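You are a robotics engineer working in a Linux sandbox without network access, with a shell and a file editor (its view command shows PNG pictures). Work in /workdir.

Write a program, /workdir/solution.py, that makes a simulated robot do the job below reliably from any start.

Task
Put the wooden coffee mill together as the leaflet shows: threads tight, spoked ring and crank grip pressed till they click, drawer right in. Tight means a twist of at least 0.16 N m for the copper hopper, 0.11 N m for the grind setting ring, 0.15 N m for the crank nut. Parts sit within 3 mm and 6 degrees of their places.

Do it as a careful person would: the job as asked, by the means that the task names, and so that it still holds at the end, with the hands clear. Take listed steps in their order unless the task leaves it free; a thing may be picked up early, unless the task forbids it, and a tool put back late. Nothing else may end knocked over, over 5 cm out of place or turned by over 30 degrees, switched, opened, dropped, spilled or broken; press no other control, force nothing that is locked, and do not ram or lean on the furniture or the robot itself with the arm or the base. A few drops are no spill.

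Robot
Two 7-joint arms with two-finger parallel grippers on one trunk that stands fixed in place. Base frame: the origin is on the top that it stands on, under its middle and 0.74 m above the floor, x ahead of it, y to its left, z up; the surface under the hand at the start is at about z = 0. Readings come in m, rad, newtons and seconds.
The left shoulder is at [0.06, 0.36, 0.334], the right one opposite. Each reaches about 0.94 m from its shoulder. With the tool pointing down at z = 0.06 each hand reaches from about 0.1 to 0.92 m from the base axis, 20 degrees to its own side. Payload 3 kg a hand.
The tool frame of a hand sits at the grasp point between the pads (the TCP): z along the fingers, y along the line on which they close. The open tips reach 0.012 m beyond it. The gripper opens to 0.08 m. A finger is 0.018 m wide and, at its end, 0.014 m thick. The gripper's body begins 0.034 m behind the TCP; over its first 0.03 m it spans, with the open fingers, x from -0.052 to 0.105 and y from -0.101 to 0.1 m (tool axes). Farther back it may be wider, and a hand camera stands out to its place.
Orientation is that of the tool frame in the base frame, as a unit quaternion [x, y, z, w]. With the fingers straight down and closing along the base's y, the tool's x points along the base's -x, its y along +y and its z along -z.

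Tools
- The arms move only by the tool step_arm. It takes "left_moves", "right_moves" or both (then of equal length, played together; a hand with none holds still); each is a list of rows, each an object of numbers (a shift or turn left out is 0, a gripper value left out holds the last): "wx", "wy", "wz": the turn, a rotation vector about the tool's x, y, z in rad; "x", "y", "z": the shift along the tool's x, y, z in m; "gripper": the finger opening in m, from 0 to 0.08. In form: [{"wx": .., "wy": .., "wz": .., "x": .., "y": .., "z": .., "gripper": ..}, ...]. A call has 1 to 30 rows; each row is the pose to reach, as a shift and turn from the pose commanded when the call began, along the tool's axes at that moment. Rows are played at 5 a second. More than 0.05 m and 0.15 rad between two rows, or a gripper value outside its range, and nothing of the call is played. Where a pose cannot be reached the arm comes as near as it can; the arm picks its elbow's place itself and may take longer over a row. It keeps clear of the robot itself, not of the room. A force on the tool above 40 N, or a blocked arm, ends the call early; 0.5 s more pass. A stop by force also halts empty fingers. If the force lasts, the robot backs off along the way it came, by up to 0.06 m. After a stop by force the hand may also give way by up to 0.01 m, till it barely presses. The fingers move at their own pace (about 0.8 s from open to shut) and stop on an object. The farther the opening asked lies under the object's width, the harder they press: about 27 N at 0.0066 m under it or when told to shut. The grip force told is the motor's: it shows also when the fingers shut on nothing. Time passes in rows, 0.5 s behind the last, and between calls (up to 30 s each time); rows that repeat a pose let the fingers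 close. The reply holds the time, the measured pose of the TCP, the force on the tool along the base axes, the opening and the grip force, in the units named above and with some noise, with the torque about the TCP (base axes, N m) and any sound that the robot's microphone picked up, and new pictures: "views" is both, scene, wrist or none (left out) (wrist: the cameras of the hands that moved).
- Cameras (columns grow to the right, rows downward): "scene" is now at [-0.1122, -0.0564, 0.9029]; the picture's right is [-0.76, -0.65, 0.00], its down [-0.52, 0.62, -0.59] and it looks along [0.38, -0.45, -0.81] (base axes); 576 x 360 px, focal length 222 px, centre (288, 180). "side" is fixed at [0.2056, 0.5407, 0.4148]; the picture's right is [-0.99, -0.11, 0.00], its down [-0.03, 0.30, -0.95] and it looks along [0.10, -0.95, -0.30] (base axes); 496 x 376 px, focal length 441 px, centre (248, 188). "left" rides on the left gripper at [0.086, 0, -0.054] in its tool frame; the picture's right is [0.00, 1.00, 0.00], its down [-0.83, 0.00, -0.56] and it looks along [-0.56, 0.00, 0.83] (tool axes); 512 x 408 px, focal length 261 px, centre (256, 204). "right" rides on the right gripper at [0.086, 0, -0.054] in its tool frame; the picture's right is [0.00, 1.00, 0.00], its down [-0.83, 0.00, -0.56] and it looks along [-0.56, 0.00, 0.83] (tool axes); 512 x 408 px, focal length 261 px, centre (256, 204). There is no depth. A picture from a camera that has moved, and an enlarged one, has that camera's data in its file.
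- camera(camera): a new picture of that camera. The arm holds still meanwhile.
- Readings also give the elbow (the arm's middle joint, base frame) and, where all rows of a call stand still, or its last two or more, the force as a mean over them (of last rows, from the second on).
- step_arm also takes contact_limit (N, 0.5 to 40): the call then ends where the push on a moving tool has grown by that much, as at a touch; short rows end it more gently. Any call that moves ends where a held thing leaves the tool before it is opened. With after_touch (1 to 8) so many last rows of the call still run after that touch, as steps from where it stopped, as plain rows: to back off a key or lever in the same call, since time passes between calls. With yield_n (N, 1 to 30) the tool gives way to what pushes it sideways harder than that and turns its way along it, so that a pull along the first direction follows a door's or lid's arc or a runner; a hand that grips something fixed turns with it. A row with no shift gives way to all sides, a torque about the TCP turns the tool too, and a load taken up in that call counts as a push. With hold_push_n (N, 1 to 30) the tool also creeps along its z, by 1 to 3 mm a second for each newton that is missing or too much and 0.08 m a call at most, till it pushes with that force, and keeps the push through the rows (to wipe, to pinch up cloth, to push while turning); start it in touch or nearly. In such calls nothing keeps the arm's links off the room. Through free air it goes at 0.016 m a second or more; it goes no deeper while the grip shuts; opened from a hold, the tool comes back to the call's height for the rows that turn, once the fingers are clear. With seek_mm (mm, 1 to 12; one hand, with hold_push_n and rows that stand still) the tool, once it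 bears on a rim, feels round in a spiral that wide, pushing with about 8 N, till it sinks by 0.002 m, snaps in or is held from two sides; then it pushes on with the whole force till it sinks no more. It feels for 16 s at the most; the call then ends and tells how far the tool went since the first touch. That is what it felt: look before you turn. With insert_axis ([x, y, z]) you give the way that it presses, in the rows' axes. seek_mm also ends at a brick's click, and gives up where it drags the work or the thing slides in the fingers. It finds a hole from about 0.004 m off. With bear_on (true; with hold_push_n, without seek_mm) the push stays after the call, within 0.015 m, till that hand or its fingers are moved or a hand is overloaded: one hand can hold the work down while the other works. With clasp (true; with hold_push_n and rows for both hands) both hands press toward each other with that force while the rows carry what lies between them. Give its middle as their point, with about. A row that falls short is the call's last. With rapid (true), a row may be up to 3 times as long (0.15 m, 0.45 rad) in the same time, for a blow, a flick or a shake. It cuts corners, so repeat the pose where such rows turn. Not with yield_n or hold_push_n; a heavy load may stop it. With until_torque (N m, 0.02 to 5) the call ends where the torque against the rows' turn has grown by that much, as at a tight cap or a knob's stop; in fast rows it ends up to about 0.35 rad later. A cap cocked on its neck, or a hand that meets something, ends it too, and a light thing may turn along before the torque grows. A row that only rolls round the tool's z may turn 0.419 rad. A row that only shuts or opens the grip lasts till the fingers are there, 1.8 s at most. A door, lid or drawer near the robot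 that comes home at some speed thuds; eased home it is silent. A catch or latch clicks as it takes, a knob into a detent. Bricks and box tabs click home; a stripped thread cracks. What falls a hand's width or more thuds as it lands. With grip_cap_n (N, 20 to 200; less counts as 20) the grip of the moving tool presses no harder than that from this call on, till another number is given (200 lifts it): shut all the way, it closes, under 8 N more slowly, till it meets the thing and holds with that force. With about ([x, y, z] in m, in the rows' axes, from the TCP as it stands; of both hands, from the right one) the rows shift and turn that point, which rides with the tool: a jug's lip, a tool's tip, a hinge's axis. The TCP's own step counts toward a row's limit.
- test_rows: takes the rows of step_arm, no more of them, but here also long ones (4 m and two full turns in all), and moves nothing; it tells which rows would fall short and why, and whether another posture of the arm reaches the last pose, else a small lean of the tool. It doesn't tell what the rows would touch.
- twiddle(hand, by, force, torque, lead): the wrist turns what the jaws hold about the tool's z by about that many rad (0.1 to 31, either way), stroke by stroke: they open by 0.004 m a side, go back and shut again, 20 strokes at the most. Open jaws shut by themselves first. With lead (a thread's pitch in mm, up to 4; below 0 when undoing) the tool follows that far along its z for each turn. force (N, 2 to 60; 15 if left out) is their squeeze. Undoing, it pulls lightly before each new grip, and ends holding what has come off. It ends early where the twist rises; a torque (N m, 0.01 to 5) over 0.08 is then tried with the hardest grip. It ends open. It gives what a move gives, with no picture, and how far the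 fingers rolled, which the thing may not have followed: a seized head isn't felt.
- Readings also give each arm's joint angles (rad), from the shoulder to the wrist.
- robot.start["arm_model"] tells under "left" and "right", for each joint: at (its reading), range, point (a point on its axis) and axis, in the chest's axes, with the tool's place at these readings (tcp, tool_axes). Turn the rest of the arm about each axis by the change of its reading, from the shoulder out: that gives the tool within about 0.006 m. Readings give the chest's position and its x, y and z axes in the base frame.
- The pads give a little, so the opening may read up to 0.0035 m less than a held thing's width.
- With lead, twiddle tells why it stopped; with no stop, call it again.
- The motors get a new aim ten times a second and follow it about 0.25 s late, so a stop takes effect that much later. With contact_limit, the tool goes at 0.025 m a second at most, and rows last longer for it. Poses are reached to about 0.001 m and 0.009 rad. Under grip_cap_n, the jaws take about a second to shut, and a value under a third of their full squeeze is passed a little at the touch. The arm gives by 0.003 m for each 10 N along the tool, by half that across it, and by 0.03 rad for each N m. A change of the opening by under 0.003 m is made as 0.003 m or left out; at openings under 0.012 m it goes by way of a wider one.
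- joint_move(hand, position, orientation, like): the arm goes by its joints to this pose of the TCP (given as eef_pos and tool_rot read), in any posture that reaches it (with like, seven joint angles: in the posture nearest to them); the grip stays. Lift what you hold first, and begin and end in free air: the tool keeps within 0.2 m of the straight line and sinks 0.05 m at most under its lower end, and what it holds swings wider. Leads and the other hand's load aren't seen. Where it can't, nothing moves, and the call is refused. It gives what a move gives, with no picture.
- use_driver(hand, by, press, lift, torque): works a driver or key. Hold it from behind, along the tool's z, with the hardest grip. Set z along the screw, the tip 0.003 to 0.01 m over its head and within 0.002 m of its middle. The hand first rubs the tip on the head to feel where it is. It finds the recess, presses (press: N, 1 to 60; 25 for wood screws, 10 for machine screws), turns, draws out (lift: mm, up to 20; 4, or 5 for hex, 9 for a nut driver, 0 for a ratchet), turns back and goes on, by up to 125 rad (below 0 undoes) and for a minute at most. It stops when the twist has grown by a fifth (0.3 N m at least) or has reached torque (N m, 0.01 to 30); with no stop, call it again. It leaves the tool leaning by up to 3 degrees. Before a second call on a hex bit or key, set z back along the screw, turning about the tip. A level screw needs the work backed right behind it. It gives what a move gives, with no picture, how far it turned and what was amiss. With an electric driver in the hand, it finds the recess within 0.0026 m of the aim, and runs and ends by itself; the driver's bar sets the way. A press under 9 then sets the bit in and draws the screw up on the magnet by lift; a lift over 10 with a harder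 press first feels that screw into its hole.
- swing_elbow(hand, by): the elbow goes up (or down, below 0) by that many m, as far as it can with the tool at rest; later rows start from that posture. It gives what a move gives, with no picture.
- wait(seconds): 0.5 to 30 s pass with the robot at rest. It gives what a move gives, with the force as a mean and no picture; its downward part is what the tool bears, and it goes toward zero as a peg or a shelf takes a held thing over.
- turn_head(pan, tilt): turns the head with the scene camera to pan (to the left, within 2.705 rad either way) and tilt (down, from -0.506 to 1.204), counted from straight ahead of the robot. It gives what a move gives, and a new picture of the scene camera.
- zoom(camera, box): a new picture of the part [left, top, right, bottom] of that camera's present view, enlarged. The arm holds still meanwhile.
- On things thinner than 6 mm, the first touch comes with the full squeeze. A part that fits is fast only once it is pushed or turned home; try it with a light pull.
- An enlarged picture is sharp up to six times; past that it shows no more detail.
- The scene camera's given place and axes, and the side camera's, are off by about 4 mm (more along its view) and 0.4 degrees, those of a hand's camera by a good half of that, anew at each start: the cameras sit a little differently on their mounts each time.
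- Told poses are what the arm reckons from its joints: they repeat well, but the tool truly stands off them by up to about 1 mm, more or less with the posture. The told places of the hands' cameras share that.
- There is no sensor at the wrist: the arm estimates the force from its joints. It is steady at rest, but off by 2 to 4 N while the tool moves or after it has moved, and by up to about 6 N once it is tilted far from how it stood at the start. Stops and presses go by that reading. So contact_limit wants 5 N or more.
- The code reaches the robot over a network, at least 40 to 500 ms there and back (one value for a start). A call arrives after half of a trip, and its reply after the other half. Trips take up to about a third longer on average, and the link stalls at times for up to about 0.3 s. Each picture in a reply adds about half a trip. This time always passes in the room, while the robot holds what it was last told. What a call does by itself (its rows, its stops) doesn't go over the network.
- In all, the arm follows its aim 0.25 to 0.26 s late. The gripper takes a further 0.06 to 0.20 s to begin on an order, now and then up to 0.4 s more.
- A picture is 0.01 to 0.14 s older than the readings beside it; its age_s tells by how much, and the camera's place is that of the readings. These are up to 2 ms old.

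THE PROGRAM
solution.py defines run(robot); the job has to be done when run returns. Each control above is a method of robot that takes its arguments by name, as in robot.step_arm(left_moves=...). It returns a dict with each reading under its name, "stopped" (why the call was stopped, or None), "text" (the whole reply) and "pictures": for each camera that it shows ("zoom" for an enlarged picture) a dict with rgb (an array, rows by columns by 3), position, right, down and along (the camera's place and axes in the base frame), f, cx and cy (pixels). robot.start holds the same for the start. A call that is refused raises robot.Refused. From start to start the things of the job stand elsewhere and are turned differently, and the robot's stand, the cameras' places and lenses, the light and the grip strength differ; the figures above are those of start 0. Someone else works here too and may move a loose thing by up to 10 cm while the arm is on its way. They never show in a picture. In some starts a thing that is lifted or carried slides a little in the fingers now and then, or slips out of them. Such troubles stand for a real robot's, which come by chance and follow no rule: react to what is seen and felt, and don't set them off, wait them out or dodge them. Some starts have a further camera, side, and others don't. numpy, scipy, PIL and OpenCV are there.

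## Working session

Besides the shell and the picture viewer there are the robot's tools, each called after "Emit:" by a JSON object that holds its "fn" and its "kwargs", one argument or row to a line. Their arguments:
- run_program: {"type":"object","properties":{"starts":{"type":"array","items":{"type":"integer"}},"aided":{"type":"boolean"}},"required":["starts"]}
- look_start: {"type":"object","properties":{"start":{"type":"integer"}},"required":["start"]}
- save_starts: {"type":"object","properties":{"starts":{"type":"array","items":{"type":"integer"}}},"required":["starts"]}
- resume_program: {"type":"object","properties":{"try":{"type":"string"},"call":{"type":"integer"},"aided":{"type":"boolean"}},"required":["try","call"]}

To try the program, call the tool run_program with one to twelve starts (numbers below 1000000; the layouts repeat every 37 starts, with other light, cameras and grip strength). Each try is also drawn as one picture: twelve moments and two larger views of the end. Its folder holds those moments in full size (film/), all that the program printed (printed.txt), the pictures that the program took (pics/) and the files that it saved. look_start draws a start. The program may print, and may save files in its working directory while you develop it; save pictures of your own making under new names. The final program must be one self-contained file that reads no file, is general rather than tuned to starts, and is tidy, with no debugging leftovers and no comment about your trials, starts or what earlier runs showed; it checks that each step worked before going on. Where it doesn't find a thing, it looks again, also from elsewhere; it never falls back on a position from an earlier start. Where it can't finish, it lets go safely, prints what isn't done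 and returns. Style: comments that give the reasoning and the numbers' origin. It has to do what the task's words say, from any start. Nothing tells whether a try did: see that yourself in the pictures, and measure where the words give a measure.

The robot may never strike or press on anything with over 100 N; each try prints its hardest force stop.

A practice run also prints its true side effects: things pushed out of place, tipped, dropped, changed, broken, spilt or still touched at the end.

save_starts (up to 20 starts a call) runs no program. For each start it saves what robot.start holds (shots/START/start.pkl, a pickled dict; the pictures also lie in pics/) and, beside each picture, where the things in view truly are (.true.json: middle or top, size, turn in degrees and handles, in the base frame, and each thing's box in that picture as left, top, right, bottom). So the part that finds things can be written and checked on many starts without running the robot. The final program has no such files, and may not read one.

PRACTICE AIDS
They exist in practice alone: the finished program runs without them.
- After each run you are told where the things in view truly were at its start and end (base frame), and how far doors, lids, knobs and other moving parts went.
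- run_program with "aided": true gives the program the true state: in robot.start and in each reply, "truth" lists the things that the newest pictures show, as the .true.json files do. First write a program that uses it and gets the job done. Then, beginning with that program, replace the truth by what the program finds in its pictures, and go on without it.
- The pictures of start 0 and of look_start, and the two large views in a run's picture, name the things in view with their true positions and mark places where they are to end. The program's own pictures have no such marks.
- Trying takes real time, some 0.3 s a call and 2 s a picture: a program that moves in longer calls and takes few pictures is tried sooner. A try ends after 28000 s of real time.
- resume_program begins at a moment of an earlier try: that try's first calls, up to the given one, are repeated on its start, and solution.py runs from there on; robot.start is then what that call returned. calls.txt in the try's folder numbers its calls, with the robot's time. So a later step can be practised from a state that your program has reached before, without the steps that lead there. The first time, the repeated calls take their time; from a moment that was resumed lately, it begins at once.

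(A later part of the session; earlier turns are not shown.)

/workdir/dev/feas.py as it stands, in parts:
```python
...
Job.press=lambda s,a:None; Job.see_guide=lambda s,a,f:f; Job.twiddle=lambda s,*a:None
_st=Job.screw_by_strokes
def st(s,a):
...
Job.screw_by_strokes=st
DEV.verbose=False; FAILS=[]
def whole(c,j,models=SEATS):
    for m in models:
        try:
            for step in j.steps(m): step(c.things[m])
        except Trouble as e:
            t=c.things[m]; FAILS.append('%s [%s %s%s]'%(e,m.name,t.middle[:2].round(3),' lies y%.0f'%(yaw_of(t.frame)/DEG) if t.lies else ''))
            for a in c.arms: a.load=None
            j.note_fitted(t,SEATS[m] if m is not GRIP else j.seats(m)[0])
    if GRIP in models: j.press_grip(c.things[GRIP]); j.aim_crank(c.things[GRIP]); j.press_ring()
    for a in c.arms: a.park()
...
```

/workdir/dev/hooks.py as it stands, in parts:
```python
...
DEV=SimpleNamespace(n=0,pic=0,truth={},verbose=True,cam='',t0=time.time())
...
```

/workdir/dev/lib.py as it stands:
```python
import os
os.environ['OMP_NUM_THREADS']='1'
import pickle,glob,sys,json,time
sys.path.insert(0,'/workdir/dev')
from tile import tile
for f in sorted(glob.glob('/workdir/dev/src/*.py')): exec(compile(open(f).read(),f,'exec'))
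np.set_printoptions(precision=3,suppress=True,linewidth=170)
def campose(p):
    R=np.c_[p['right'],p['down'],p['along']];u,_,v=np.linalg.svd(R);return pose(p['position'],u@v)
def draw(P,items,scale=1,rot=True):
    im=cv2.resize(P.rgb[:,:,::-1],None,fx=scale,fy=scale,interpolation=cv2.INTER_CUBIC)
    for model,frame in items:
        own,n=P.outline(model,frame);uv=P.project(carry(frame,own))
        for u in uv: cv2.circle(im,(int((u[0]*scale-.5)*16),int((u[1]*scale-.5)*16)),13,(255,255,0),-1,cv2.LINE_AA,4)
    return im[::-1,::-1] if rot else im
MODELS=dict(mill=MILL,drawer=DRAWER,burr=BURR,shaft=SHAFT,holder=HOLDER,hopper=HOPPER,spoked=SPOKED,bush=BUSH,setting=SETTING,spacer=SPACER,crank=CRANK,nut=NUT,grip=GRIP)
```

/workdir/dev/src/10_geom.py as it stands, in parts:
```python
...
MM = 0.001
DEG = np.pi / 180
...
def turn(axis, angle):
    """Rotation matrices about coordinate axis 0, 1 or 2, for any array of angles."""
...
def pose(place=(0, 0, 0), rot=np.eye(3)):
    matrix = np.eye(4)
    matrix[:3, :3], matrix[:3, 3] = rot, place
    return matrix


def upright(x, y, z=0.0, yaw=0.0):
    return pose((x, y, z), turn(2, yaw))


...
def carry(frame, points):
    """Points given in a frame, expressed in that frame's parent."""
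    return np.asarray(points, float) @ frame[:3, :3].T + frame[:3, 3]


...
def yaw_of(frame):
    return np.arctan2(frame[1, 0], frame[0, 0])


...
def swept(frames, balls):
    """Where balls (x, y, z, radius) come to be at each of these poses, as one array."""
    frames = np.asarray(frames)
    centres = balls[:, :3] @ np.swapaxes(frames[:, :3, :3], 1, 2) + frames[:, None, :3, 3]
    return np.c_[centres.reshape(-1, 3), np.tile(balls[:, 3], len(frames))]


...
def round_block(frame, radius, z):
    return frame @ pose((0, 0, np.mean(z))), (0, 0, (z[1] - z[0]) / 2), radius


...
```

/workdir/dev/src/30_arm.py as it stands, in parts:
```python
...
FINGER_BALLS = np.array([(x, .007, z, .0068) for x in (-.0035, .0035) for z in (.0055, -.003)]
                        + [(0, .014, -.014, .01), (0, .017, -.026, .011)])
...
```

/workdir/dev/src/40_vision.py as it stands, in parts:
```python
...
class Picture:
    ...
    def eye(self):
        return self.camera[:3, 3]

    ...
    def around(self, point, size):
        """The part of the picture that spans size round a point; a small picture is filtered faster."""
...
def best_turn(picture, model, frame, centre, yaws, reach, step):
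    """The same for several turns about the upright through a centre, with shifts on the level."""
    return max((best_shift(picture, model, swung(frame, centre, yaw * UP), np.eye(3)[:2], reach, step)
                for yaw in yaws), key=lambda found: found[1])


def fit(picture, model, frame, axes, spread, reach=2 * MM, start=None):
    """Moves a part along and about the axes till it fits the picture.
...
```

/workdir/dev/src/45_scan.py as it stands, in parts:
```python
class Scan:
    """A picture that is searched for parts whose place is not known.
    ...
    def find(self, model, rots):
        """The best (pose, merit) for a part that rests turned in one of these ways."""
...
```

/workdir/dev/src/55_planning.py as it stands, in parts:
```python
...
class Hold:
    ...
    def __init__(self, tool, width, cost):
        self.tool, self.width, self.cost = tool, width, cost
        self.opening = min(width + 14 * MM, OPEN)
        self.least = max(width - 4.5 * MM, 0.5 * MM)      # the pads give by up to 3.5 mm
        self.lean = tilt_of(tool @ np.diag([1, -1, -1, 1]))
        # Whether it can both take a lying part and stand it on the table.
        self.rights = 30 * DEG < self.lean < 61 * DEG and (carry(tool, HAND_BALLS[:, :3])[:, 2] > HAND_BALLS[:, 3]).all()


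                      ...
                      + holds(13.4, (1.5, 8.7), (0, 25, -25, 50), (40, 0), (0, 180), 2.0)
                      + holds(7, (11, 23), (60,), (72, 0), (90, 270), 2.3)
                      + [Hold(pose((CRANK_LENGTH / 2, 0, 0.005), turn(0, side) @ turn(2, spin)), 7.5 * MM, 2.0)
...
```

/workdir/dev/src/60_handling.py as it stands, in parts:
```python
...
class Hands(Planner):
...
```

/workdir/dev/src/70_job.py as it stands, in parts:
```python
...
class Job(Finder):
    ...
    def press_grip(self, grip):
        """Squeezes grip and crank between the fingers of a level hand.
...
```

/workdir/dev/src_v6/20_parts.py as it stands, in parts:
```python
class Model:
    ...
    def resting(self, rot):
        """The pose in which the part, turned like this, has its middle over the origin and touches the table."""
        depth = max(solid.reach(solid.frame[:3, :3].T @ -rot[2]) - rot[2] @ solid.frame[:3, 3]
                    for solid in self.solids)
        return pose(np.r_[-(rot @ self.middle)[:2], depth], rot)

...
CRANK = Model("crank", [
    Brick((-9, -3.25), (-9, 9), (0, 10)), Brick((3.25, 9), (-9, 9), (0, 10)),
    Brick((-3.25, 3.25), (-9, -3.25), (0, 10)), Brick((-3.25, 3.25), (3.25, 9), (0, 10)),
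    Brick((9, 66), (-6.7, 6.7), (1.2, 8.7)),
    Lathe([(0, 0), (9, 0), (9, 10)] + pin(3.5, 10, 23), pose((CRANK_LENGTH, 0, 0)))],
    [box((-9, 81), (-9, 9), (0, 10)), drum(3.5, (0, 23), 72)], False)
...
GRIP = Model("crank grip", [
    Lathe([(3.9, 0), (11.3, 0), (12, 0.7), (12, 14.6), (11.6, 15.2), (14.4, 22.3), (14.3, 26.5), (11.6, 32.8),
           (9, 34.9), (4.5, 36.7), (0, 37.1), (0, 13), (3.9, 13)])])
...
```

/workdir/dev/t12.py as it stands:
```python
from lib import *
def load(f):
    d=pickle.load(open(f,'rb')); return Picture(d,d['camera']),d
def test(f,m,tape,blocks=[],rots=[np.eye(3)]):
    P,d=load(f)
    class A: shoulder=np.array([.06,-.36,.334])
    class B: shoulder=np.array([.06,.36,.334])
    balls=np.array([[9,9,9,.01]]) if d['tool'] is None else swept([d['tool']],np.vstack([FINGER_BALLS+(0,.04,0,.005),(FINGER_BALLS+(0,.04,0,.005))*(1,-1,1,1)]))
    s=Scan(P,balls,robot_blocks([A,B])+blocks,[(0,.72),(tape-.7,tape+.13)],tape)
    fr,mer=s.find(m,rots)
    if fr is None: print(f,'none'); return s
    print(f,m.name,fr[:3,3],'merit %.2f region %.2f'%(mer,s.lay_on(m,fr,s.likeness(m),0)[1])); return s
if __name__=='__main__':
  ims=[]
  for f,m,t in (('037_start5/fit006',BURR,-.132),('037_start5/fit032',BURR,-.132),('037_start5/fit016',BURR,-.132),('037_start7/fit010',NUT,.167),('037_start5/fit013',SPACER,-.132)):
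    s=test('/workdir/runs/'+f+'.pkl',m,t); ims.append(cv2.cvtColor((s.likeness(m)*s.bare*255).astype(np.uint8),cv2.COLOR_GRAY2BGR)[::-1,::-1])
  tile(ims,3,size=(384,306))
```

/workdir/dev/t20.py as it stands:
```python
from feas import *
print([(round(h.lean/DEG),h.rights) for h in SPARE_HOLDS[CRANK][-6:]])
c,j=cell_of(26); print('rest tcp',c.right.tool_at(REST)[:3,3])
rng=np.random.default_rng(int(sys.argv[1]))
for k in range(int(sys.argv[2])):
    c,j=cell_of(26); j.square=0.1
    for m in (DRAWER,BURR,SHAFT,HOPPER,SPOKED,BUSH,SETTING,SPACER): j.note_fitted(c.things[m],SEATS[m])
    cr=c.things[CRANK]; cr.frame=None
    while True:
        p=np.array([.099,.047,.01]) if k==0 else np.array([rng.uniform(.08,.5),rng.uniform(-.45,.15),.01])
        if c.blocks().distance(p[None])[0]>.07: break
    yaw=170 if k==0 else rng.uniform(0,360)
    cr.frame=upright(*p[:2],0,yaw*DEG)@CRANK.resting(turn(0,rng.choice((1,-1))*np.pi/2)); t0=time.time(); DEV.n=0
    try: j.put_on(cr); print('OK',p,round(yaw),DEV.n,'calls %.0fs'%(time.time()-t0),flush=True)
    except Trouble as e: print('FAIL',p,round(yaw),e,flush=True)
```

```bash
cd /workdir/dev; sed -i 's/if c.blocks().distance(p\[None\])\[0\]>.07: break/if k==0 or Blocks(c.fixtures+[b for t in c.standing() for b in t.blocks]).distance(p[None])[0]>.07: break/' t20.py; (timeout 100 python3 -u t20.py 1 5 > f0.txt 2>&1 & timeout 100 python3 -u t20.py 2 5 > f1.txt 2>&1; wait); cat f0.txt f1.txt | cut -c1-170
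```

```text
[(60, np.True_), (60, np.True_), (90, np.False_), (90, np.False_), (90, np.False_), (90, np.False_)]
rest tcp [ 0.39 -0.36  0.65]
[1] plan crank None uses [('r', 0.8), ('r', 0.7), ('l', 1.0)] 1.2s
[1]   move crank left cost 6.5+1.9 w7 pitch 60 skew 0 in way [] [0.13 0.03] -> [0.35 0.1 ] 1.1s
[16] plan crank None uses [('r', 1.0), ('r', 0.9), ('l', 1.4)] 1.2s
[16]   move crank left cost 2.9+0.9 w8 pitch 0 skew 0 in way [] [0.4  0.08] -> [0.36 0.06] 1.1s
[26] plan crank None uses [('l', 0.9), ('r', 1.0), ('r', 0.9)] 1.3s
[26]   move crank left cost 2.3+0.3 w8 pitch 0 skew 0 in way [] [0.4  0.08] -> [0.36 0.06] 1.1s
[36] plan crank None uses [('l', 0.9), ('r', 1.0), ('r', 0.9)] 1.2s
[36]   move crank left cost 2.3+0.3 w8 pitch 0 skew 0 in way [] [0.4  0.08] -> [0.36 0.06] 1.2s
[46] plan crank None uses [('l', 0.9), ('r', 1.0), ('r', 0.9)] 1.4s
[46]   move crank left cost 2.3+0.3 w8 pitch 0 skew 0 in way [] [0.4  0.08] -> [0.36 0.06] 1.3s
[56] plan crank None uses [('l', 0.9), ('r', 1.0), ('r', 0.9)] 1.3s
[56]   move crank left cost 2.3+0.3 w8 pitch 0 skew 0 in way [] [0.4  0.08] -> [0.36 0.06] 1.2s
[66] plan crank None uses [('l', 0.9), ('r', 1.0), ('r', 0.9)] 1.2s
[66]   move crank left cost 2.3+0.3 w8 pitch 0 skew 0 in way [] [0.4  0.08] -> [0.36 0.06] 1.1s
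[76] plan crank None uses [('l', 0.9), ('r', 1.0), ('r', 0.9)] 1.2s
[76]   move crank left cost 2.3+0.3 w8 pitch 0 skew 0 in way [] [0.4  0.08] -> [0.36 0.06] 1.3s
[86] plan crank None uses [('l', 0.9), ('r', 1.0), ('r', 0.9)] 1.2s
[86]   move crank left cost 2.3+0.3 w8 pitch 0 skew 0 in way [] [0.4  0.08] -> [0.36 0.06] 1.2s
[96] plan crank None uses [('l', 0.9), ('r', 1.0), ('r', 0.9)] 1.2s
[96]   move crank left cost 2.3+0.3 w8 pitch 0 skew 0 in way [] [0.4  0.08] -> [0.36 0.06] 1.2s
FAIL [0.1  0.05 0.01] 170 no hand can take the crank to its place
[1] plan crank None uses [('r', 0.7), ('r', 0.7), ('l', 1.1)] 1.6s
[1]   move crank right cost 2.8+1.0 w8 pitch 0 skew 0 in way [] [0.29 0.04] -> [0.36 0.07] 1.1s
[12] plan crank None uses [('r', 0.9), ('l', 1.1), ('r', 0.9)] 1.6s
[12]   move crank right cost 2.6+0.6 w8 pitch 0 skew 0 in way [] [0.4  0.06] -> [0.36 0.07] 1.1s
[22] plan crank None uses [('r', 0.9), ('l', 1.1), ('r', 0.9)] 1.6s
[22]   move crank left cost 4.1+1.9 w7 pitch 60 skew 0 in way [] [0.4  0.06] -> [0.34 0.04] 0.9s
[40] plan crank right cost 2.3+0.9 w18 pitch 0 skew 0 in way [] uses [('r', 0.9)] 0.1s
FAIL [0.26 0.05 0.01] 147 the crank met nothing where its seat should be
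[1] plan crank None uses [('r', 0.7), ('l', 1.1), ('l', 0.9)] 0.8s
[1]   move crank right cost 2.6+0.9 w8 pitch -0 skew 0 in way [] [0.31 0.08] -> [0.36 0.07] 1.0s
[12] plan crank None uses [('l', 1.1), ('r', 1.1), ('l', 0.9)] 1.0s
[12]   move crank right cost 2.3+0.3 w8 pitch -0 skew 0 in way [] [0.39 0.05] -> [0.36 0.07] 1.1s
[22] plan crank None uses [('l', 1.1), ('r', 1.1), ('l', 0.9)] 1.0s
[22]   move crank right cost 2.3+0.3 w8 pitch -0 skew 0 in way [] [0.39 0.05] -> [0.36 0.07] 1.1s
[32] plan crank None uses [('l', 1.1), ('r', 1.1), ('l', 0.9)] 1.0s
[32]   move crank right cost 2.3+0.3 w8 pitch -0 skew 0 in way [] [0.39 0.05] -> [0.36 0.07] 1.2s
[42] plan crank None uses [('l', 1.1), ('r', 1.1), ('l', 0.9)] 1.0s
[42]   move crank right cost 2.3+0.3 w8 pitch -0 skew 0 in way [] [0.39 0.05] -> [0.36 0.07] 1.1s
[52] plan crank None uses [('l', 1.1), ('r', 1.1), ('l', 0.9)] 1.0s
[52]   move crank right cost 2.3+0.3 w8 pitch -0 skew 0 in way [] [0.39 0.05] -> [0.36 0.07] 1.1s
[62] plan crank None uses [('l', 1.1), ('r', 1.1), ('l', 0.9)] 1.0s
[62]   move crank right cost 2.3+0.3 w8 pitch -0 skew 0 in way [] [0.39 0.05] -> [0.36 0.07] 1.1s
[72] plan crank None uses [('l', 1.1), ('r', 1.1), ('l', 0.9)] 1.0s
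[72]   move crank right cost 2.3+0.3 w8 pitch -0 skew 0 in way [] [0.39 0.05] -> [0.36 0.07] 1.1s
[82] plan crank None uses [('l', 1.1), ('r', 1.1), ('l', 0.9)] 1.0s
[82]   move crank right cost 2.3+0.3 w8 pitch -0 skew 0 in way [] [0.39 0.05] -> [0.36 0.07] 1.2s
[92] plan crank None uses [('l', 1.1), ('r', 1.1), ('l', 0.9)] 1.0s
[92]   move crank right cost 2.3+0.3 w8 pitch -0 skew 0 in way [] [0.39 0.05] -> [0.36 0.07] 1.1s
FAIL [0.34 0.1  0.01] 14 no hand can take the crank to its place
[1] plan crank None uses [('r', 0.7), ('r', 0.6), ('l', 1.0)] 1.0s
[1]   move crank right cost 2.7+0.9 w8 pitch 0 skew 0 in way [] [0.37 0.09] -> [0.35 0.06] 1.1s
[12] plan crank None uses [('l', 1.0), ('r', 1.1), ('l', 0.9)] 1.2s
[12]   move crank right cost 2.5+0.5 w8 pitch 0 skew 0 in way [] [0.34 0.1 ] -> [0.35 0.06] 1.2s
[22] plan crank None uses [('l', 1.0), ('r', 1.1), ('l', 0.9)] 1.0s
[22]   move crank right cost 2.5+0.5 w8 pitch 0 skew 0 in way [] [0.34 0.1 ] -> [0.35 0.06] 1.1s
[32] plan crank None uses [('l', 1.0), ('r', 1.1), ('l', 0.9)] 1.0s
[32]   move crank right cost 2.5+0.5 w8 pitch 0 skew 0 in way [] [0.34 0.1 ] -> [0.35 0.06] 1.1s
[42] plan crank None uses [('l', 1.0), ('r', 1.1), ('l', 0.9)] 0.8s
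[42]   move crank right cost 2.5+0.5 w8 pitch 0 skew 0 in way [] [0.34 0.1 ] -> [0.35 0.06] 0.7s
[52] plan crank None uses [('l', 1.0), ('r', 1.1), ('l', 0.9)] 0.7s
[52]   move crank right cost 2.5+0.5 w8 pitch 0 skew 0 in way [] [0.34 0.1 ] -> [0.35 0.06] 0.5s
[62] plan crank None uses [('l', 1.0), ('r', 1.1), ('l', 0.9)] 0.6s
[62]   move crank right cost 2.5+0.5 w8 pitch 0 skew 0 in way [] [0.34 0.1 ] -> [0.35 0.06] 0.9s
[72] plan crank None uses [('l', 1.0), ('r', 1.1), ('l', 0.9)] 0.9s
[72]   move crank right cost 2.5+0.5 w8 pitch 0 skew 0 in way [] [0.34 0.1 ] -> [0.35 0.06] 0.9s
[82] plan crank None uses [('l', 1.0), ('r', 1.1), ('l', 0.9)] 1.0s
[(60, np.True_), (60, np.True_), (90, np.False_), (90, np.False_), (90, np.False_), (90, np.False_)]
rest tcp [ 0.39 -0.36  0.65]
[1] plan crank None uses [('r', 0.7), ('r', 0.6), ('l', 1.0)] 0.8s
[1]   move crank left cost 5.8+0.6 w8 pitch -0 skew 0 in way [] [0.14 0.05] -> [0.36 0.06] 0.5s
[16] plan crank None uses [('r', 0.9), ('l', 0.9), ('r', 0.8)] 0.7s
[16]   move crank left cost 2.3+0.3 w8 pitch -0 skew 0 in way [] [0.32 0.08] -> [0.36 0.06] 0.6s
[26] plan crank None uses [('r', 0.9), ('l', 0.9), ('r', 0.8)] 0.9s
[26]   move crank left cost 3.9+1.8 w7 pitch 60 skew 0 in way [] [0.32 0.08] -> [0.34 0.04] 0.8s
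[40] plan crank right cost 2.4+0.9 w18 pitch 0 skew 0 in way [] uses [('r', 0.9)] 0.1s
FAIL [0.1  0.05 0.01] 170 the crank met nothing where its seat should be
[1] plan crank None uses [('r', 0.7), ('l', 1.1), ('l', 1.1)] 1.1s
[1]   move crank right cost 2.7+0.7 w8 pitch 0 skew 0 in way [] [0.17 0.03] -> [0.36 0.07] 0.9s
[12] plan crank None uses [('l', 1.1), ('r', 0.9), ('l', 1.1)] 1.1s
[12]   move crank left cost 4.3+1.5 w7 pitch 60 skew 0 in way [] [0.32 0.06] -> [0.34 0.09] 1.4s
[29] plan crank left cost 2.2+1.0 w18 pitch 0 skew 0 in way [] uses [('l', 1.0), ('r', 1.4)] 0.3s
FAIL [0.21 0.04 0.01] 33 the crank met nothing where its seat should be
[1] plan crank None uses [('r', 1.2), ('l', 1.3), ('l', 1.3)] 1.0s
[1]   move crank left cost 4.6+0.6 w8 pitch 0 skew 6 in way [] [ 0.27 -0.36] -> [0.37 0.07] 1.3s
[16] plan crank None uses [('r', 1.2), ('l', 1.2), ('l', 1.1)] 1.2s
[16]   move crank left cost 2.2+0.2 w8 pitch 0 skew 0 in way [] [0.39 0.04] -> [0.37 0.07] 1.1s
[26] plan crank None uses [('r', 1.2), ('l', 1.2), ('l', 1.1)] 0.8s
[26]   move crank left cost 2.2+0.2 w8 pitch 0 skew 0 in way [] [0.39 0.04] -> [0.37 0.07] 0.7s
[36] plan crank None uses [('r', 1.2), ('l', 1.2), ('l', 1.1)] 0.8s
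[36]   move crank left cost 2.2+0.2 w8 pitch 0 skew 0 in way [] [0.39 0.04] -> [0.37 0.07] 0.7s
[46] plan crank None uses [('r', 1.2), ('l', 1.2), ('l', 1.1)] 0.9s
[46]   move crank left cost 2.2+0.2 w8 pitch 0 skew 0 in way [] [0.39 0.04] -> [0.37 0.07] 0.9s
[56] plan crank None uses [('r', 1.2), ('l', 1.2), ('l', 1.1)] 1.1s
[56]   move crank left cost 2.2+0.2 w8 pitch 0 skew 0 in way [] [0.39 0.04] -> [0.37 0.07] 1.3s
[66] plan crank None uses [('r', 1.2), ('l', 1.2), ('l', 1.1)] 1.1s
[66]   move crank left cost 2.2+0.2 w8 pitch 0 skew 0 in way [] [0.39 0.04] -> [0.37 0.07] 1.2s
[76] plan crank None uses [('r', 1.2), ('l', 1.2), ('l', 1.1)] 1.1s
[76]   move crank left cost 2.2+0.2 w8 pitch 0 skew 0 in way [] [0.39 0.04] -> [0.37 0.07] 1.2s
[86] plan crank None uses [('r', 1.2), ('l', 1.2), ('l', 1.1)] 1.3s
[86]   move crank left cost 2.2+0.2 w8 pitch 0 skew 0 in way [] [0.39 0.04] -> [0.37 0.07] 1.1s
[96] plan crank None uses [('r', 1.2), ('l', 1.2), ('l', 1.1)] 1.1s
[96]   move crank left cost 2.2+0.2 w8 pitch 0 skew 0 in way [] [0.39 0.04] -> [0.37 0.07] 1.2s
FAIL [ 0.24 -0.34  0.01] 125 no hand can take the crank to its place
[1] plan crank None uses [('l', 1.0), ('r', 0.8), ('r', 1.1)] 1.5s
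[1]   move crank left cost 2.8+0.6 w8 pitch -0 skew 0 in way [] [0.38 0.09] -> [0.36 0.06] 1.2s
[14] plan crank None uses [('l', 0.8), ('r', 0.8), ('r', 1.3)] 1.4s
[14]   move crank left cost 3.3+1.8 w7 pitch 60 skew 0 in way [] [0.33 0.09] -> [0.34 0.04] 1.4s
[25] plan crank left cost 2.5+1.3 w18 pitch 0 skew 0 in way [] uses [('l', 1.3), ('r', 1.3)] 0.3s
FAIL [0.37 0.06 0.01] 232 the crank met nothing where its seat should be
[1] plan crank None uses [('r', 0.7), ('l', 1.1), ('l', 0.9)] 0.9s
[1]   move crank left cost 2.7+1.2 w8 pitch 0 skew 0 in way [] [0.36 0.04] -> [0.37 0.06] 0.8s
[14] plan crank None uses [('r', 0.9), ('l', 1.0), ('l', 1.4)] 1.0s
[14]   move crank left cost 2.6+0.6 w8 pitch 0 skew 0 in way [] [0.39 0.09] -> [0.37 0.06] 0.9s
[24] plan crank None uses [('r', 0.9), ('l', 1.0), ('l', 1.4)] 1.0s
[24]   move crank left cost 2.6+0.6 w8 pitch 0 skew 0 in way [] [0.39 0.09] -> [0.37 0.06] 0.9s
[34] plan crank None uses [('r', 0.9), ('l', 1.0), ('l', 1.4)] 1.0s
[34]   move crank left cost 2.6+0.6 w8 pitch 0 skew 0 in way [] [0.39 0.09] -> [0.37 0.06] 0.9s
[44] plan crank None uses [('r', 0.9), ('l', 1.0), ('l', 1.4)] 1.0s
[44]   move crank left cost 2.6+0.6 w8 pitch 0 skew 0 in way [] [0.39 0.09] -> [0.37 0.06] 0.9s
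[54] plan crank None uses [('r', 0.9), ('l', 1.0), ('l', 1.4)] 1.0s
[54]   move crank left cost 2.6+0.6 w8 pitch 0 skew 0 in way [] [0.39 0.09] -> [0.37 0.06] 0.9s
[64] plan crank None uses [('r', 0.9), ('l', 1.0), ('l', 1.4)] 1.1s
[64]   move crank left cost 2.6+0.6 w8 pitch 0 skew 0 in way [] [0.39 0.09] -> [0.37 0.06] 0.9s
[74] plan crank None uses [('r', 0.9), ('l', 1.0), ('l', 1.4)] 1.1s
[74]   move crank left cost 2.6+0.6 w8 pitch 0 skew 0 in way [] [0.39 0.09] -> [0.37 0.06] 0.9s
[84] plan crank None uses [('r', 0.9), ('l', 1.0), ('l', 1.4)] 1.0s
[84]   move crank left cost 2.6+0.6 w8 pitch 0 skew 0 in way [] [0.39 0.09] -> [0.37 0.06] 0.9s
[94] plan crank None uses [('r', 0.9), ('l', 1.0), ('l', 1.4)] 1.0s
[94]   move crank left cost 2.6+0.6 w8 pitch 0 skew 0 in way [] [0.39 0.09] -> [0.37 0.06] 0.9s
FAIL [0.33 0.07 0.01] 158 no hand can take the crank to its place
```

```bash
cd /workdir/dev; sed -i 's/holds(7, (11, 23), (60,), (72, 0)/holds(7, (11, 23), (59,), (72, 0)/' src/55_planning.py; sed -i 's/< 61 \* DEG and (carry/< 60 * DEG and (carry/' src/55_planning.py; cat >> feas.py <<'E'
E
python3 - <<'E'
s=open('feas.py').read()
s=s.replace("DEV.verbose=False; FAILS=[]","""_fe=Hands.feel
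def feel(s,*a,**k):
    r=_fe(s,*a,**k); return .003 if sys._getframe(1).f_code.co_name=='lower_on' else r
Hands.feel=feel
DEV.verbose=False; FAILS=[]""")
s=s.replace("    if GRIP in models: j.press_grip(c.things[GRIP]); j.aim","    if GRIP in models: j.aim")
s=s.replace("_st=Job.screw_by_strokes","_pg=Job.press_grip\ndef pg(s,g):\n    for a in s.cell.arms: a.mock_width=.0466\n    _pg(s,g)\nJob.press_grip=pg\n_st=Job.screw_by_strokes")
open('feas.py','w').write(s)
E
(timeout 60 python3 -u t20.py 1 6 > f0.txt 2>&1 & timeout 60 python3 -u t20.py 2 6 > f1.txt 2>&1; wait); cat f0.txt f1.txt | grep -v "plan crank"| cut -c1-170
```

```text
[(59, np.True_), (59, np.True_), (90, np.False_), (90, np.False_), (90, np.False_), (90, np.False_)]
rest tcp [ 0.39 -0.36  0.65]
[1]   move crank left cost 6.8+2.0 w7 pitch 59 skew 0 in way [] [0.13 0.03] -> [0.34 0.09] 1.1s
OK [0.1  0.05 0.01] 170 34 calls 22s
[1]   move crank left cost 4.0+1.9 w7 pitch 59 skew 0 in way [] [0.29 0.04] -> [0.34 0.04] 1.4s
OK [0.26 0.05 0.01] 147 31 calls 5s
[1]   move crank right cost 2.6+0.9 w8 pitch -0 skew 0 in way [] [0.31 0.08] -> [0.36 0.07] 0.7s
[12]   move crank right cost 4.6+1.0 w7 pitch 59 skew 0 in way [] [0.39 0.05] -> [0.34 0.04] 1.3s
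OK [0.34 0.1  0.01] 14 40 calls 6s
[1]   move crank right cost 2.7+0.9 w8 pitch 0 skew 0 in way [] [0.37 0.09] -> [0.35 0.06] 1.0s
[12]   move crank left cost 4.0+1.9 w7 pitch 59 skew 0 in way [] [0.34 0.1 ] -> [0.34 0.04] 1.3s
OK [0.35 0.06 0.01] 213 44 calls 8s
[1]   move crank right cost 2.9+1.0 w8 pitch 0 skew 0 in way [] [0.22 0.07] -> [0.35 0.06] 1.0s
[12]   move crank right cost 3.1+1.0 w7 pitch 59 skew 0 in way [] [0.33 0.09] -> [0.34 0.04] 1.2s
OK [0.19 0.05 0.01] 183 38 calls 8s
[1]   move crank right cost 3.5+1.2 w7 pitch 59 skew 0 in way [] [0.08 0.08] -> [0.34 0.04] 1.1s
OK [0.11 0.06 0.01] 310 28 calls 4s
[(59, np.True_), (59, np.True_), (90, np.False_), (90, np.False_), (90, np.False_), (90, np.False_)]
rest tcp [ 0.39 -0.36  0.65]
[1]   move crank left cost 5.8+0.6 w8 pitch -0 skew 0 in way [] [0.14 0.05] -> [0.36 0.06] 0.9s
[16]   move crank left cost 3.9+1.8 w7 pitch 59 skew 0 in way [] [0.32 0.08] -> [0.34 0.04] 1.4s
OK [0.1  0.05 0.01] 170 48 calls 25s
[1]   move crank right cost 2.7+1.4 w8 pitch 0 skew 0 in way [] [0.17 0.03] -> [0.37 0.06] 0.9s
[12]   move crank left cost 4.6+2.0 w7 pitch 59 skew 0 in way [] [0.39 0.09] -> [0.34 0.09] 1.4s
OK [0.21 0.04 0.01] 33 47 calls 8s
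[1]   move crank left cost 4.6+0.6 w8 pitch 0 skew 6 in way [] [ 0.27 -0.36] -> [0.37 0.07] 2.1s
[16]   move crank right cost 5.4+1.2 w7 pitch 59 skew 0 in way [] [0.39 0.04] -> [0.34 0.04] 1.3s
OK [ 0.24 -0.34  0.01] 125 47 calls 23s
[1]   move crank left cost 2.8+0.6 w8 pitch -0 skew 0 in way [] [0.38 0.09] -> [0.36 0.06] 1.2s
```

```bash
cd /workdir/dev; cat > t21.py <<'E'
from t12 import *
R=[np.eye(3),turn(0,np.pi/2),turn(0,-np.pi/2)]
for f in ('089','116','121','170','173','145','124','097'):
    t=time.time(); P,d=load('/workdir/runs/043_start26/fit%s.pkl'%f)
    s=Scan(P,swept([d['tool']],np.vstack([FINGER_BALLS+(0,.04,0,.005),(FINGER_BALLS+(0,.04,0,.005))*(1,-1,1,1)])),[round_block(np.eye(4),.05,(0,.2))],[(0,.72),(-.53,.29)],.165)
    print(f,[(lambda fr,m:(carry(fr,CRANK.middle)[:2].round(3).tolist(),round(yaw_of(fr)/DEG),round(m,2)) if fr is not None else None)(*s.find(CRANK,r)) for r in ([R[0]],[R[1]],[R[2]],R)],'%.0fs'%(time.time()-t))
E
timeout 200 python3 t21.py 2>&1 | sed 's/np.float64//g'; cat src/10_geom.py src/15_solids.py | sed -n 28,300p
```

```text
089 [([0.09, 0.068], 0, (0.61)), ([0.092, 0.075], -180, (0.61)), ([0.093, 0.062], 180, (0.7)), ([0.093, 0.062], 180, (0.7))] 13s
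116 [([0.094, 0.065], -172, (0.62)), ([0.092, 0.069], -171, (0.59)), ([0.093, 0.062], 180, (0.65)), ([0.093, 0.062], 180, (0.65))] 8s
121 [([0.094, 0.066], 5, (0.63)), ([0.093, 0.074], -180, (0.59)), ([0.093, 0.061], -180, (0.69)), ([0.093, 0.061], -180, (0.69))] 9s
170 [([0.095, 0.066], 5, (0.67)), ([0.092, 0.075], -180, (0.59)), ([0.093, 0.062], -180, (0.69)), ([0.093, 0.062], -180, (0.69))] 9s
173 [([0.091, 0.072], -176, (0.55)), ([0.092, 0.075], -180, (0.65)), ([0.098, 0.062], 180, (0.61)), ([0.092, 0.075], -180, (0.65))] 9s
145 [([0.094, 0.064], 3, (0.61)), ([0.094, 0.074], -179, (0.6)), ([0.093, 0.062], -179, (0.64)), ([0.093, 0.062], -179, (0.64))] 12s
124 [([0.096, 0.067], -177, (0.57)), ([0.093, 0.074], 180, (0.58)), ([0.093, 0.062], -180, (0.69)), ([0.093, 0.062], -180, (0.69))] 8s
097 [([0.097, 0.064], 177, (0.59)), ([0.094, 0.061], 0, (0.55)), ([0.093, 0.061], 180, (0.74)), ([0.093, 0.061], 180, (0.74))] 14s
    """No free way leads to a posture; the arm has not moved."""


def turn(axis, angle):
    """Rotation matrices about coordinate axis 0, 1 or 2, for any array of angles."""
    angle = np.asarray(angle, float)
    i, j = (axis + 1) % 3, (axis + 2) % 3
    rot = np.zeros(angle.shape + (3, 3))
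    rot[..., axis, axis] = 1
    rot[..., i, i] = rot[..., j, j] = np.cos(angle)
    rot[..., j, i] = np.sin(angle)
    rot[..., i, j] = -np.sin(angle)
    return rot


def pose(place=(0, 0, 0), rot=np.eye(3)):
    matrix = np.eye(4)
    matrix[:3, :3], matrix[:3, 3] = rot, place
    return matrix


def upright(x, y, z=0.0, yaw=0.0):
    return pose((x, y, z), turn(2, yaw))


def inverse(frame):
    return pose(-frame[:3, :3].T @ frame[:3, 3], frame[:3, :3].T)


def carry(frame, points):
    """Points given in a frame, expressed in that frame's parent."""
    return np.asarray(points, float) @ frame[:3, :3].T + frame[:3, 3]


def shifted(frame, by):
    return pose(frame[:3, 3] + by, frame[:3, :3])


def swung(frame, centre, rotvec):
    """The frame after a turn about a point."""
    rot = Rotation.from_rotvec(rotvec).as_matrix()
    return pose(centre + rot @ (frame[:3, 3] - centre), rot @ frame[:3, :3])


def rotvec_of(rot):
    return Rotation.from_matrix(rot).as_rotvec()


def wrap(angle, period=2 * np.pi):
    return (angle + period / 2) % period - period / 2


def yaw_of(frame):
    return np.arctan2(frame[1, 0], frame[0, 0])


def tilt_of(frame):
    return np.arccos(np.clip(frame[2, 2], -1, 1))


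def norm(vectors):
    return np.linalg.norm(vectors, axis=-1)


def unit(vectors):
    return vectors / np.maximum(norm(vectors), 1e-12)[..., None]


def hand_rot(yaw, pitch=0.0):
    """Fingers down with the camera on the robot's side at yaw 0; pitch lifts the camera."""
    return turn(2, yaw) @ turn(1, pitch) @ np.diag([-1.0, 1.0, -1.0])


def between(start, end, step, step_angle):
    """Evenly spaced poses on the straight way from start (left out) to end."""
    shift = end[:3, 3] - start[:3, 3]
    spin = rotvec_of(end[:3, :3] @ start[:3, :3].T)
    count = max(1, int(np.ceil(max(norm(shift) / step, norm(spin) / step_angle) - 1e-6)))
    return [shifted(swung(start, start[:3, 3], spin * k / count), shift * k / count)
            for k in range(1, count + 1)]


def along(way, step, step_angle):
    """A list of poses with the gaps filled in."""
    return way[:1] + [frame for a, b in zip(way, way[1:]) for frame in between(a, b, step, step_angle)]


def swept(frames, balls):
    """Where balls (x, y, z, radius) come to be at each of these poses, as one array."""
    frames = np.asarray(frames)
    centres = balls[:, :3] @ np.swapaxes(frames[:, :3, :3], 1, 2) + frames[:, None, :3, 3]
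    return np.c_[centres.reshape(-1, 3), np.tile(balls[:, 3], len(frames))]


class Blocks:
    """Obstacles: boxes whose upright edges may be rounded, which covers cylinders too."""

    def __init__(self, blocks):
        """blocks: (pose of the middle, half sizes, rounding radius) each."""
        self.into = np.array([inverse(frame)[:3] for frame, _, _ in blocks])
        self.half = np.array([half for _, half, _ in blocks], float)
        self.round = np.array([radius for _, _, radius in blocks], float)

    def distances(self, points):
        """Distance from each point to each block."""
        points = np.asarray(points)
        local = points.reshape(-1, 3) @ self.into[:, :, :3].reshape(-1, 3).T
        out = np.maximum(abs(local.reshape(-1, len(self.half), 3) + self.into[:, :, 3]) - self.half, 0)
        side = np.maximum(np.hypot(out[..., 0], out[..., 1]) - self.round, 0)
        return np.hypot(side, out[..., 2]).reshape(points.shape[:-1] + (len(self.half),))

    def distance(self, points):
        return self.distances(points).min(-1)


def box_block(frame, x, y, z):
    """The block that spans these ranges in a frame."""
    span = np.array([x, y, z], float)
    return frame @ pose(span.mean(1)), np.diff(span)[:, 0] / 2, 0.0


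def round_block(frame, radius, z):
    return frame @ pose((0, 0, np.mean(z))), (0, 0, (z[1] - z[0]) / 2), radius


def block_corners(block, margin):
    """Points whose hull is the block with a margin round it."""
    frame, half, radius = block
    ring = turn(2, np.arange(10, 360, 20) * DEG)[:, :, 0]
    outward = np.vstack([ring + UP, ring - UP])
    return carry(frame, np.sign(outward) * half + outward * (radius + margin, radius + margin, margin))


# --------------------------------------------------------------------------------------
# Shapes. A part is a few turned solids and bricks; from them come the edges that a camera
# should see and what they hide.
# --------------------------------------------------------------------------------------
class Lathe:
    """A turned solid, from its half section: (radius, height) in mm, anticlockwise."""
    AROUND = np.linspace(0, 2 * np.pi, 40, endpoint=False)

    def __init__(self, section, frame=np.eye(4)):
        self.frame = frame
        self.start = np.array(section, float) * MM
        self.run = np.roll(self.start, -1, 0) - self.start
        self.normal = unit(self.run[:, ::-1] * (1, -1))
        before = np.roll(self.normal, 1, 0)
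        # A bend of under 35 degrees stands for a smooth curve and draws no line.
        self.sharp = ((before * self.normal).sum(1) < np.cos(35 * DEG)) & (self.start[:, 0] > 0)
        self.outward = unit(before + self.normal)

    @staticmethod
    def spun(section, angles):
        """Section points (n, 2) turned to angles (n, m) or (m,)."""
        radius, height = section[:, :1], section[:, 1:]
        return np.stack(np.broadcast_arrays(radius * np.cos(angles), radius * np.sin(angles), height), -1)

    def edges(self, eye):
        """Points on rims and outlines, the edge's direction there, and the way out of the solid."""
        rims = self.spun(self.start[self.sharp], self.AROUND)
        parts = [(rims, np.cross(UP, rims), self.spun(self.outward[self.sharp], self.AROUND))]
        # An outline runs where the line of sight grazes the surface.
        counts = np.where(abs(self.normal[:, 0]) > 0.05, np.clip(norm(self.run) / 0.002, 1, 16), 0)
        side = np.repeat(np.arange(len(counts)), counts.astype(int))
        share = np.concatenate([(np.arange(n) + 0.5) / max(n, 1) for n in counts.astype(int)])
        on, normal = self.start[side] + share[:, None] * self.run[side], self.normal[side]
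        cosine = (on[:, 0] - normal[:, 1] * (eye[2] - on[:, 1]) / normal[:, 0]) / np.hypot(*eye[:2])
        real = (abs(cosine) < 1) & (on[:, 0] > 0)
        angles = np.arctan2(eye[1], eye[0]) + np.arccos(cosine[real])[:, None] * (1, -1)
        points, normals = self.spun(on[real], angles), self.spun(normal[real], angles)
        parts.append((points, np.cross(normals, points - eye), normals))
        return [np.vstack([part[k].reshape(-1, 3) for part in parts]) for k in range(3)]

    def hits(self, eye, rays):
        """For each ray, the share of its length at which it first meets the solid."""
        a, b = self.normal.T
        offset = (self.normal * self.start).sum(1) - b * eye[2]
        flat, rise = rays[:, :2], rays[:, 2:]
        square = a ** 2 * (flat ** 2).sum(1)[:, None] - (b * rise) ** 2
        linear = a ** 2 * (flat @ eye[:2])[:, None] + offset * b * rise
        root = np.sqrt(np.maximum(linear ** 2 - square * (a ** 2 * (eye[:2] @ eye[:2]) - offset ** 2), 0))
        share = (-linear + np.array([root, -root])) / np.where(square == 0, 1e-20, square)
        radius = np.hypot(eye[0] + share * rays[:, :1], eye[1] + share * rays[:, 1:2]) - self.start[:, 0]
        height = eye[2] + share * rise - self.start[:, 1]
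        on_side = (radius * self.run[:, 0] + height * self.run[:, 1]) / (self.run ** 2).sum(1)
        real = (abs(radius * a + height * b) < 1e-6) & (on_side >= 0) & (on_side <= 1) & (share > 0)
        return np.where(real, share, np.inf).min((0, 2))

    def skin(self):
        """Points all over the surface."""
        return self.spun(self.start + self.run / 2, self.AROUND[::2]).reshape(-1, 3)

    def reach(self, direction):
        """How far the solid extends in a direction."""
        return (self.start @ (norm(direction[:2]), direction[2])).max()


class Brick:
    """A box that spans these x, y and z ranges (mm)."""

    def __init__(self, x, y, z):
        span = np.array([x, y, z], float) * MM
        self.frame = pose(span.mean(1))
        self.half = np.diff(span)[:, 0] / 2
        points, directions, outward = [], [], []
        for axis, signs in itertools.product(range(3), itertools.product((-1, 1), repeat=2)):
            count = int(np.clip(self.half[axis] / 0.001, 2, 22))
            corner = np.tile(np.insert(np.array(signs, float), axis, 0), (count, 1))
            outward.append(unit(corner))
            corner[:, axis] = (2 * np.arange(count) + 1) / count - 1
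            points.append(corner * self.half)
            directions.append(np.tile(np.eye(3)[axis], (count, 1)))
        self.lines = np.vstack(points), np.vstack(directions), np.vstack(outward)

    def edges(self, eye):
        return self.lines

    def hits(self, eye, rays):
        shares = (np.array([-self.half, self.half])[:, None] - eye) / np.where(rays == 0, 1e-20, rays)
        enter, leave = shares.min(0).max(1), shares.max(0).min(1)
        return np.where((enter < leave) & (leave > 0), np.maximum(enter, 0), np.inf)

    def skin(self):
        grid = np.array(list(itertools.product((-1, -0.6, -0.2, 0.2, 0.6, 1), repeat=3)))
        return grid[(abs(grid) == 1).sum(1) == 1] * self.half

    def reach(self, direction):
        return self.half @ abs(direction)


class Wire:
    """Straight edges, each given by its two ends (mm); they hide nothing."""

    def __init__(self, ends):
        self.frame = np.eye(4)
        start, end = np.array(ends, float).transpose(1, 0, 2) * MM
        self.points = np.linspace(start, end, 14).reshape(-1, 3)
        self.directions = np.tile(end - start, (14, 1))

    def edges(self, eye):
        return self.points, self.directions, 0 * self.points

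    def hits(self, eye, rays):
        return np.full(len(rays), np.inf)

    def skin(self):
        return self.points


def hidden(eye, points, solids):
    """Which points lie behind one of the (solid, pose of its part) pairs."""
    behind = np.zeros(len(points), bool)
    for solid, frame in solids:
        into = inverse(frame @ solid.frame)
        behind |= solid.hits(carry(into, eye), (points - eye) @ into[:3, :3].T) < 0.999
    return behind
```

```bash
cd /workdir/dev; cat > t22.py <<'E'
from t12 import *
ims=[]
for f in ('173','089'):
    P,d=load('/workdir/runs/043_start26/fit%s.pkl'%f)
    for sgn,c in ((-1,(.093,.062)),(1,(.092,.075))):
        fr=upright(*c,0,np.pi)@CRANK.resting(turn(0,sgn*np.pi/2))
        fr,_=best_turn(P,CRANK,fr,carry(fr,CRANK.middle),np.arange(-6,7,1)*DEG,.008,.0007)
        fr,sh=fit(P,CRANK,fr,pose(carry(fr,CRANK.middle)),[3*MM,3*MM,0,0,0,.1],1.5*MM)
        print(f,sgn,carry(fr,CRANK.middle),yaw_of(fr)/DEG,sh)
        Q=P.around(carry(fr,CRANK.middle),.11); k=700/max(Q.size); im=draw(Q,[(CRANK,fr)],k,False); raw=draw(Q,[],k,False)
        if sgn<0: ims.append(cv2.resize(raw,(512,512)))
        ims.append(cv2.resize(im,(512,512)))
cv2.imwrite('o.png',np.vstack([np.hstack(ims[:3]),np.hstack(ims[3:])]))
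E
python3 t22.py
```

```text
173 -1 [0.092 0.062 0.009] -179.8932705638102 0.8723456859588623
173 1 [0.092 0.075 0.009] -179.85742890118692 0.7182961702346802
089 -1 [0.093 0.062 0.009] -179.89616784482988 0.8848612904548645
089 1 [0.092 0.075 0.009] -179.65916841451804 0.7547023892402649
```

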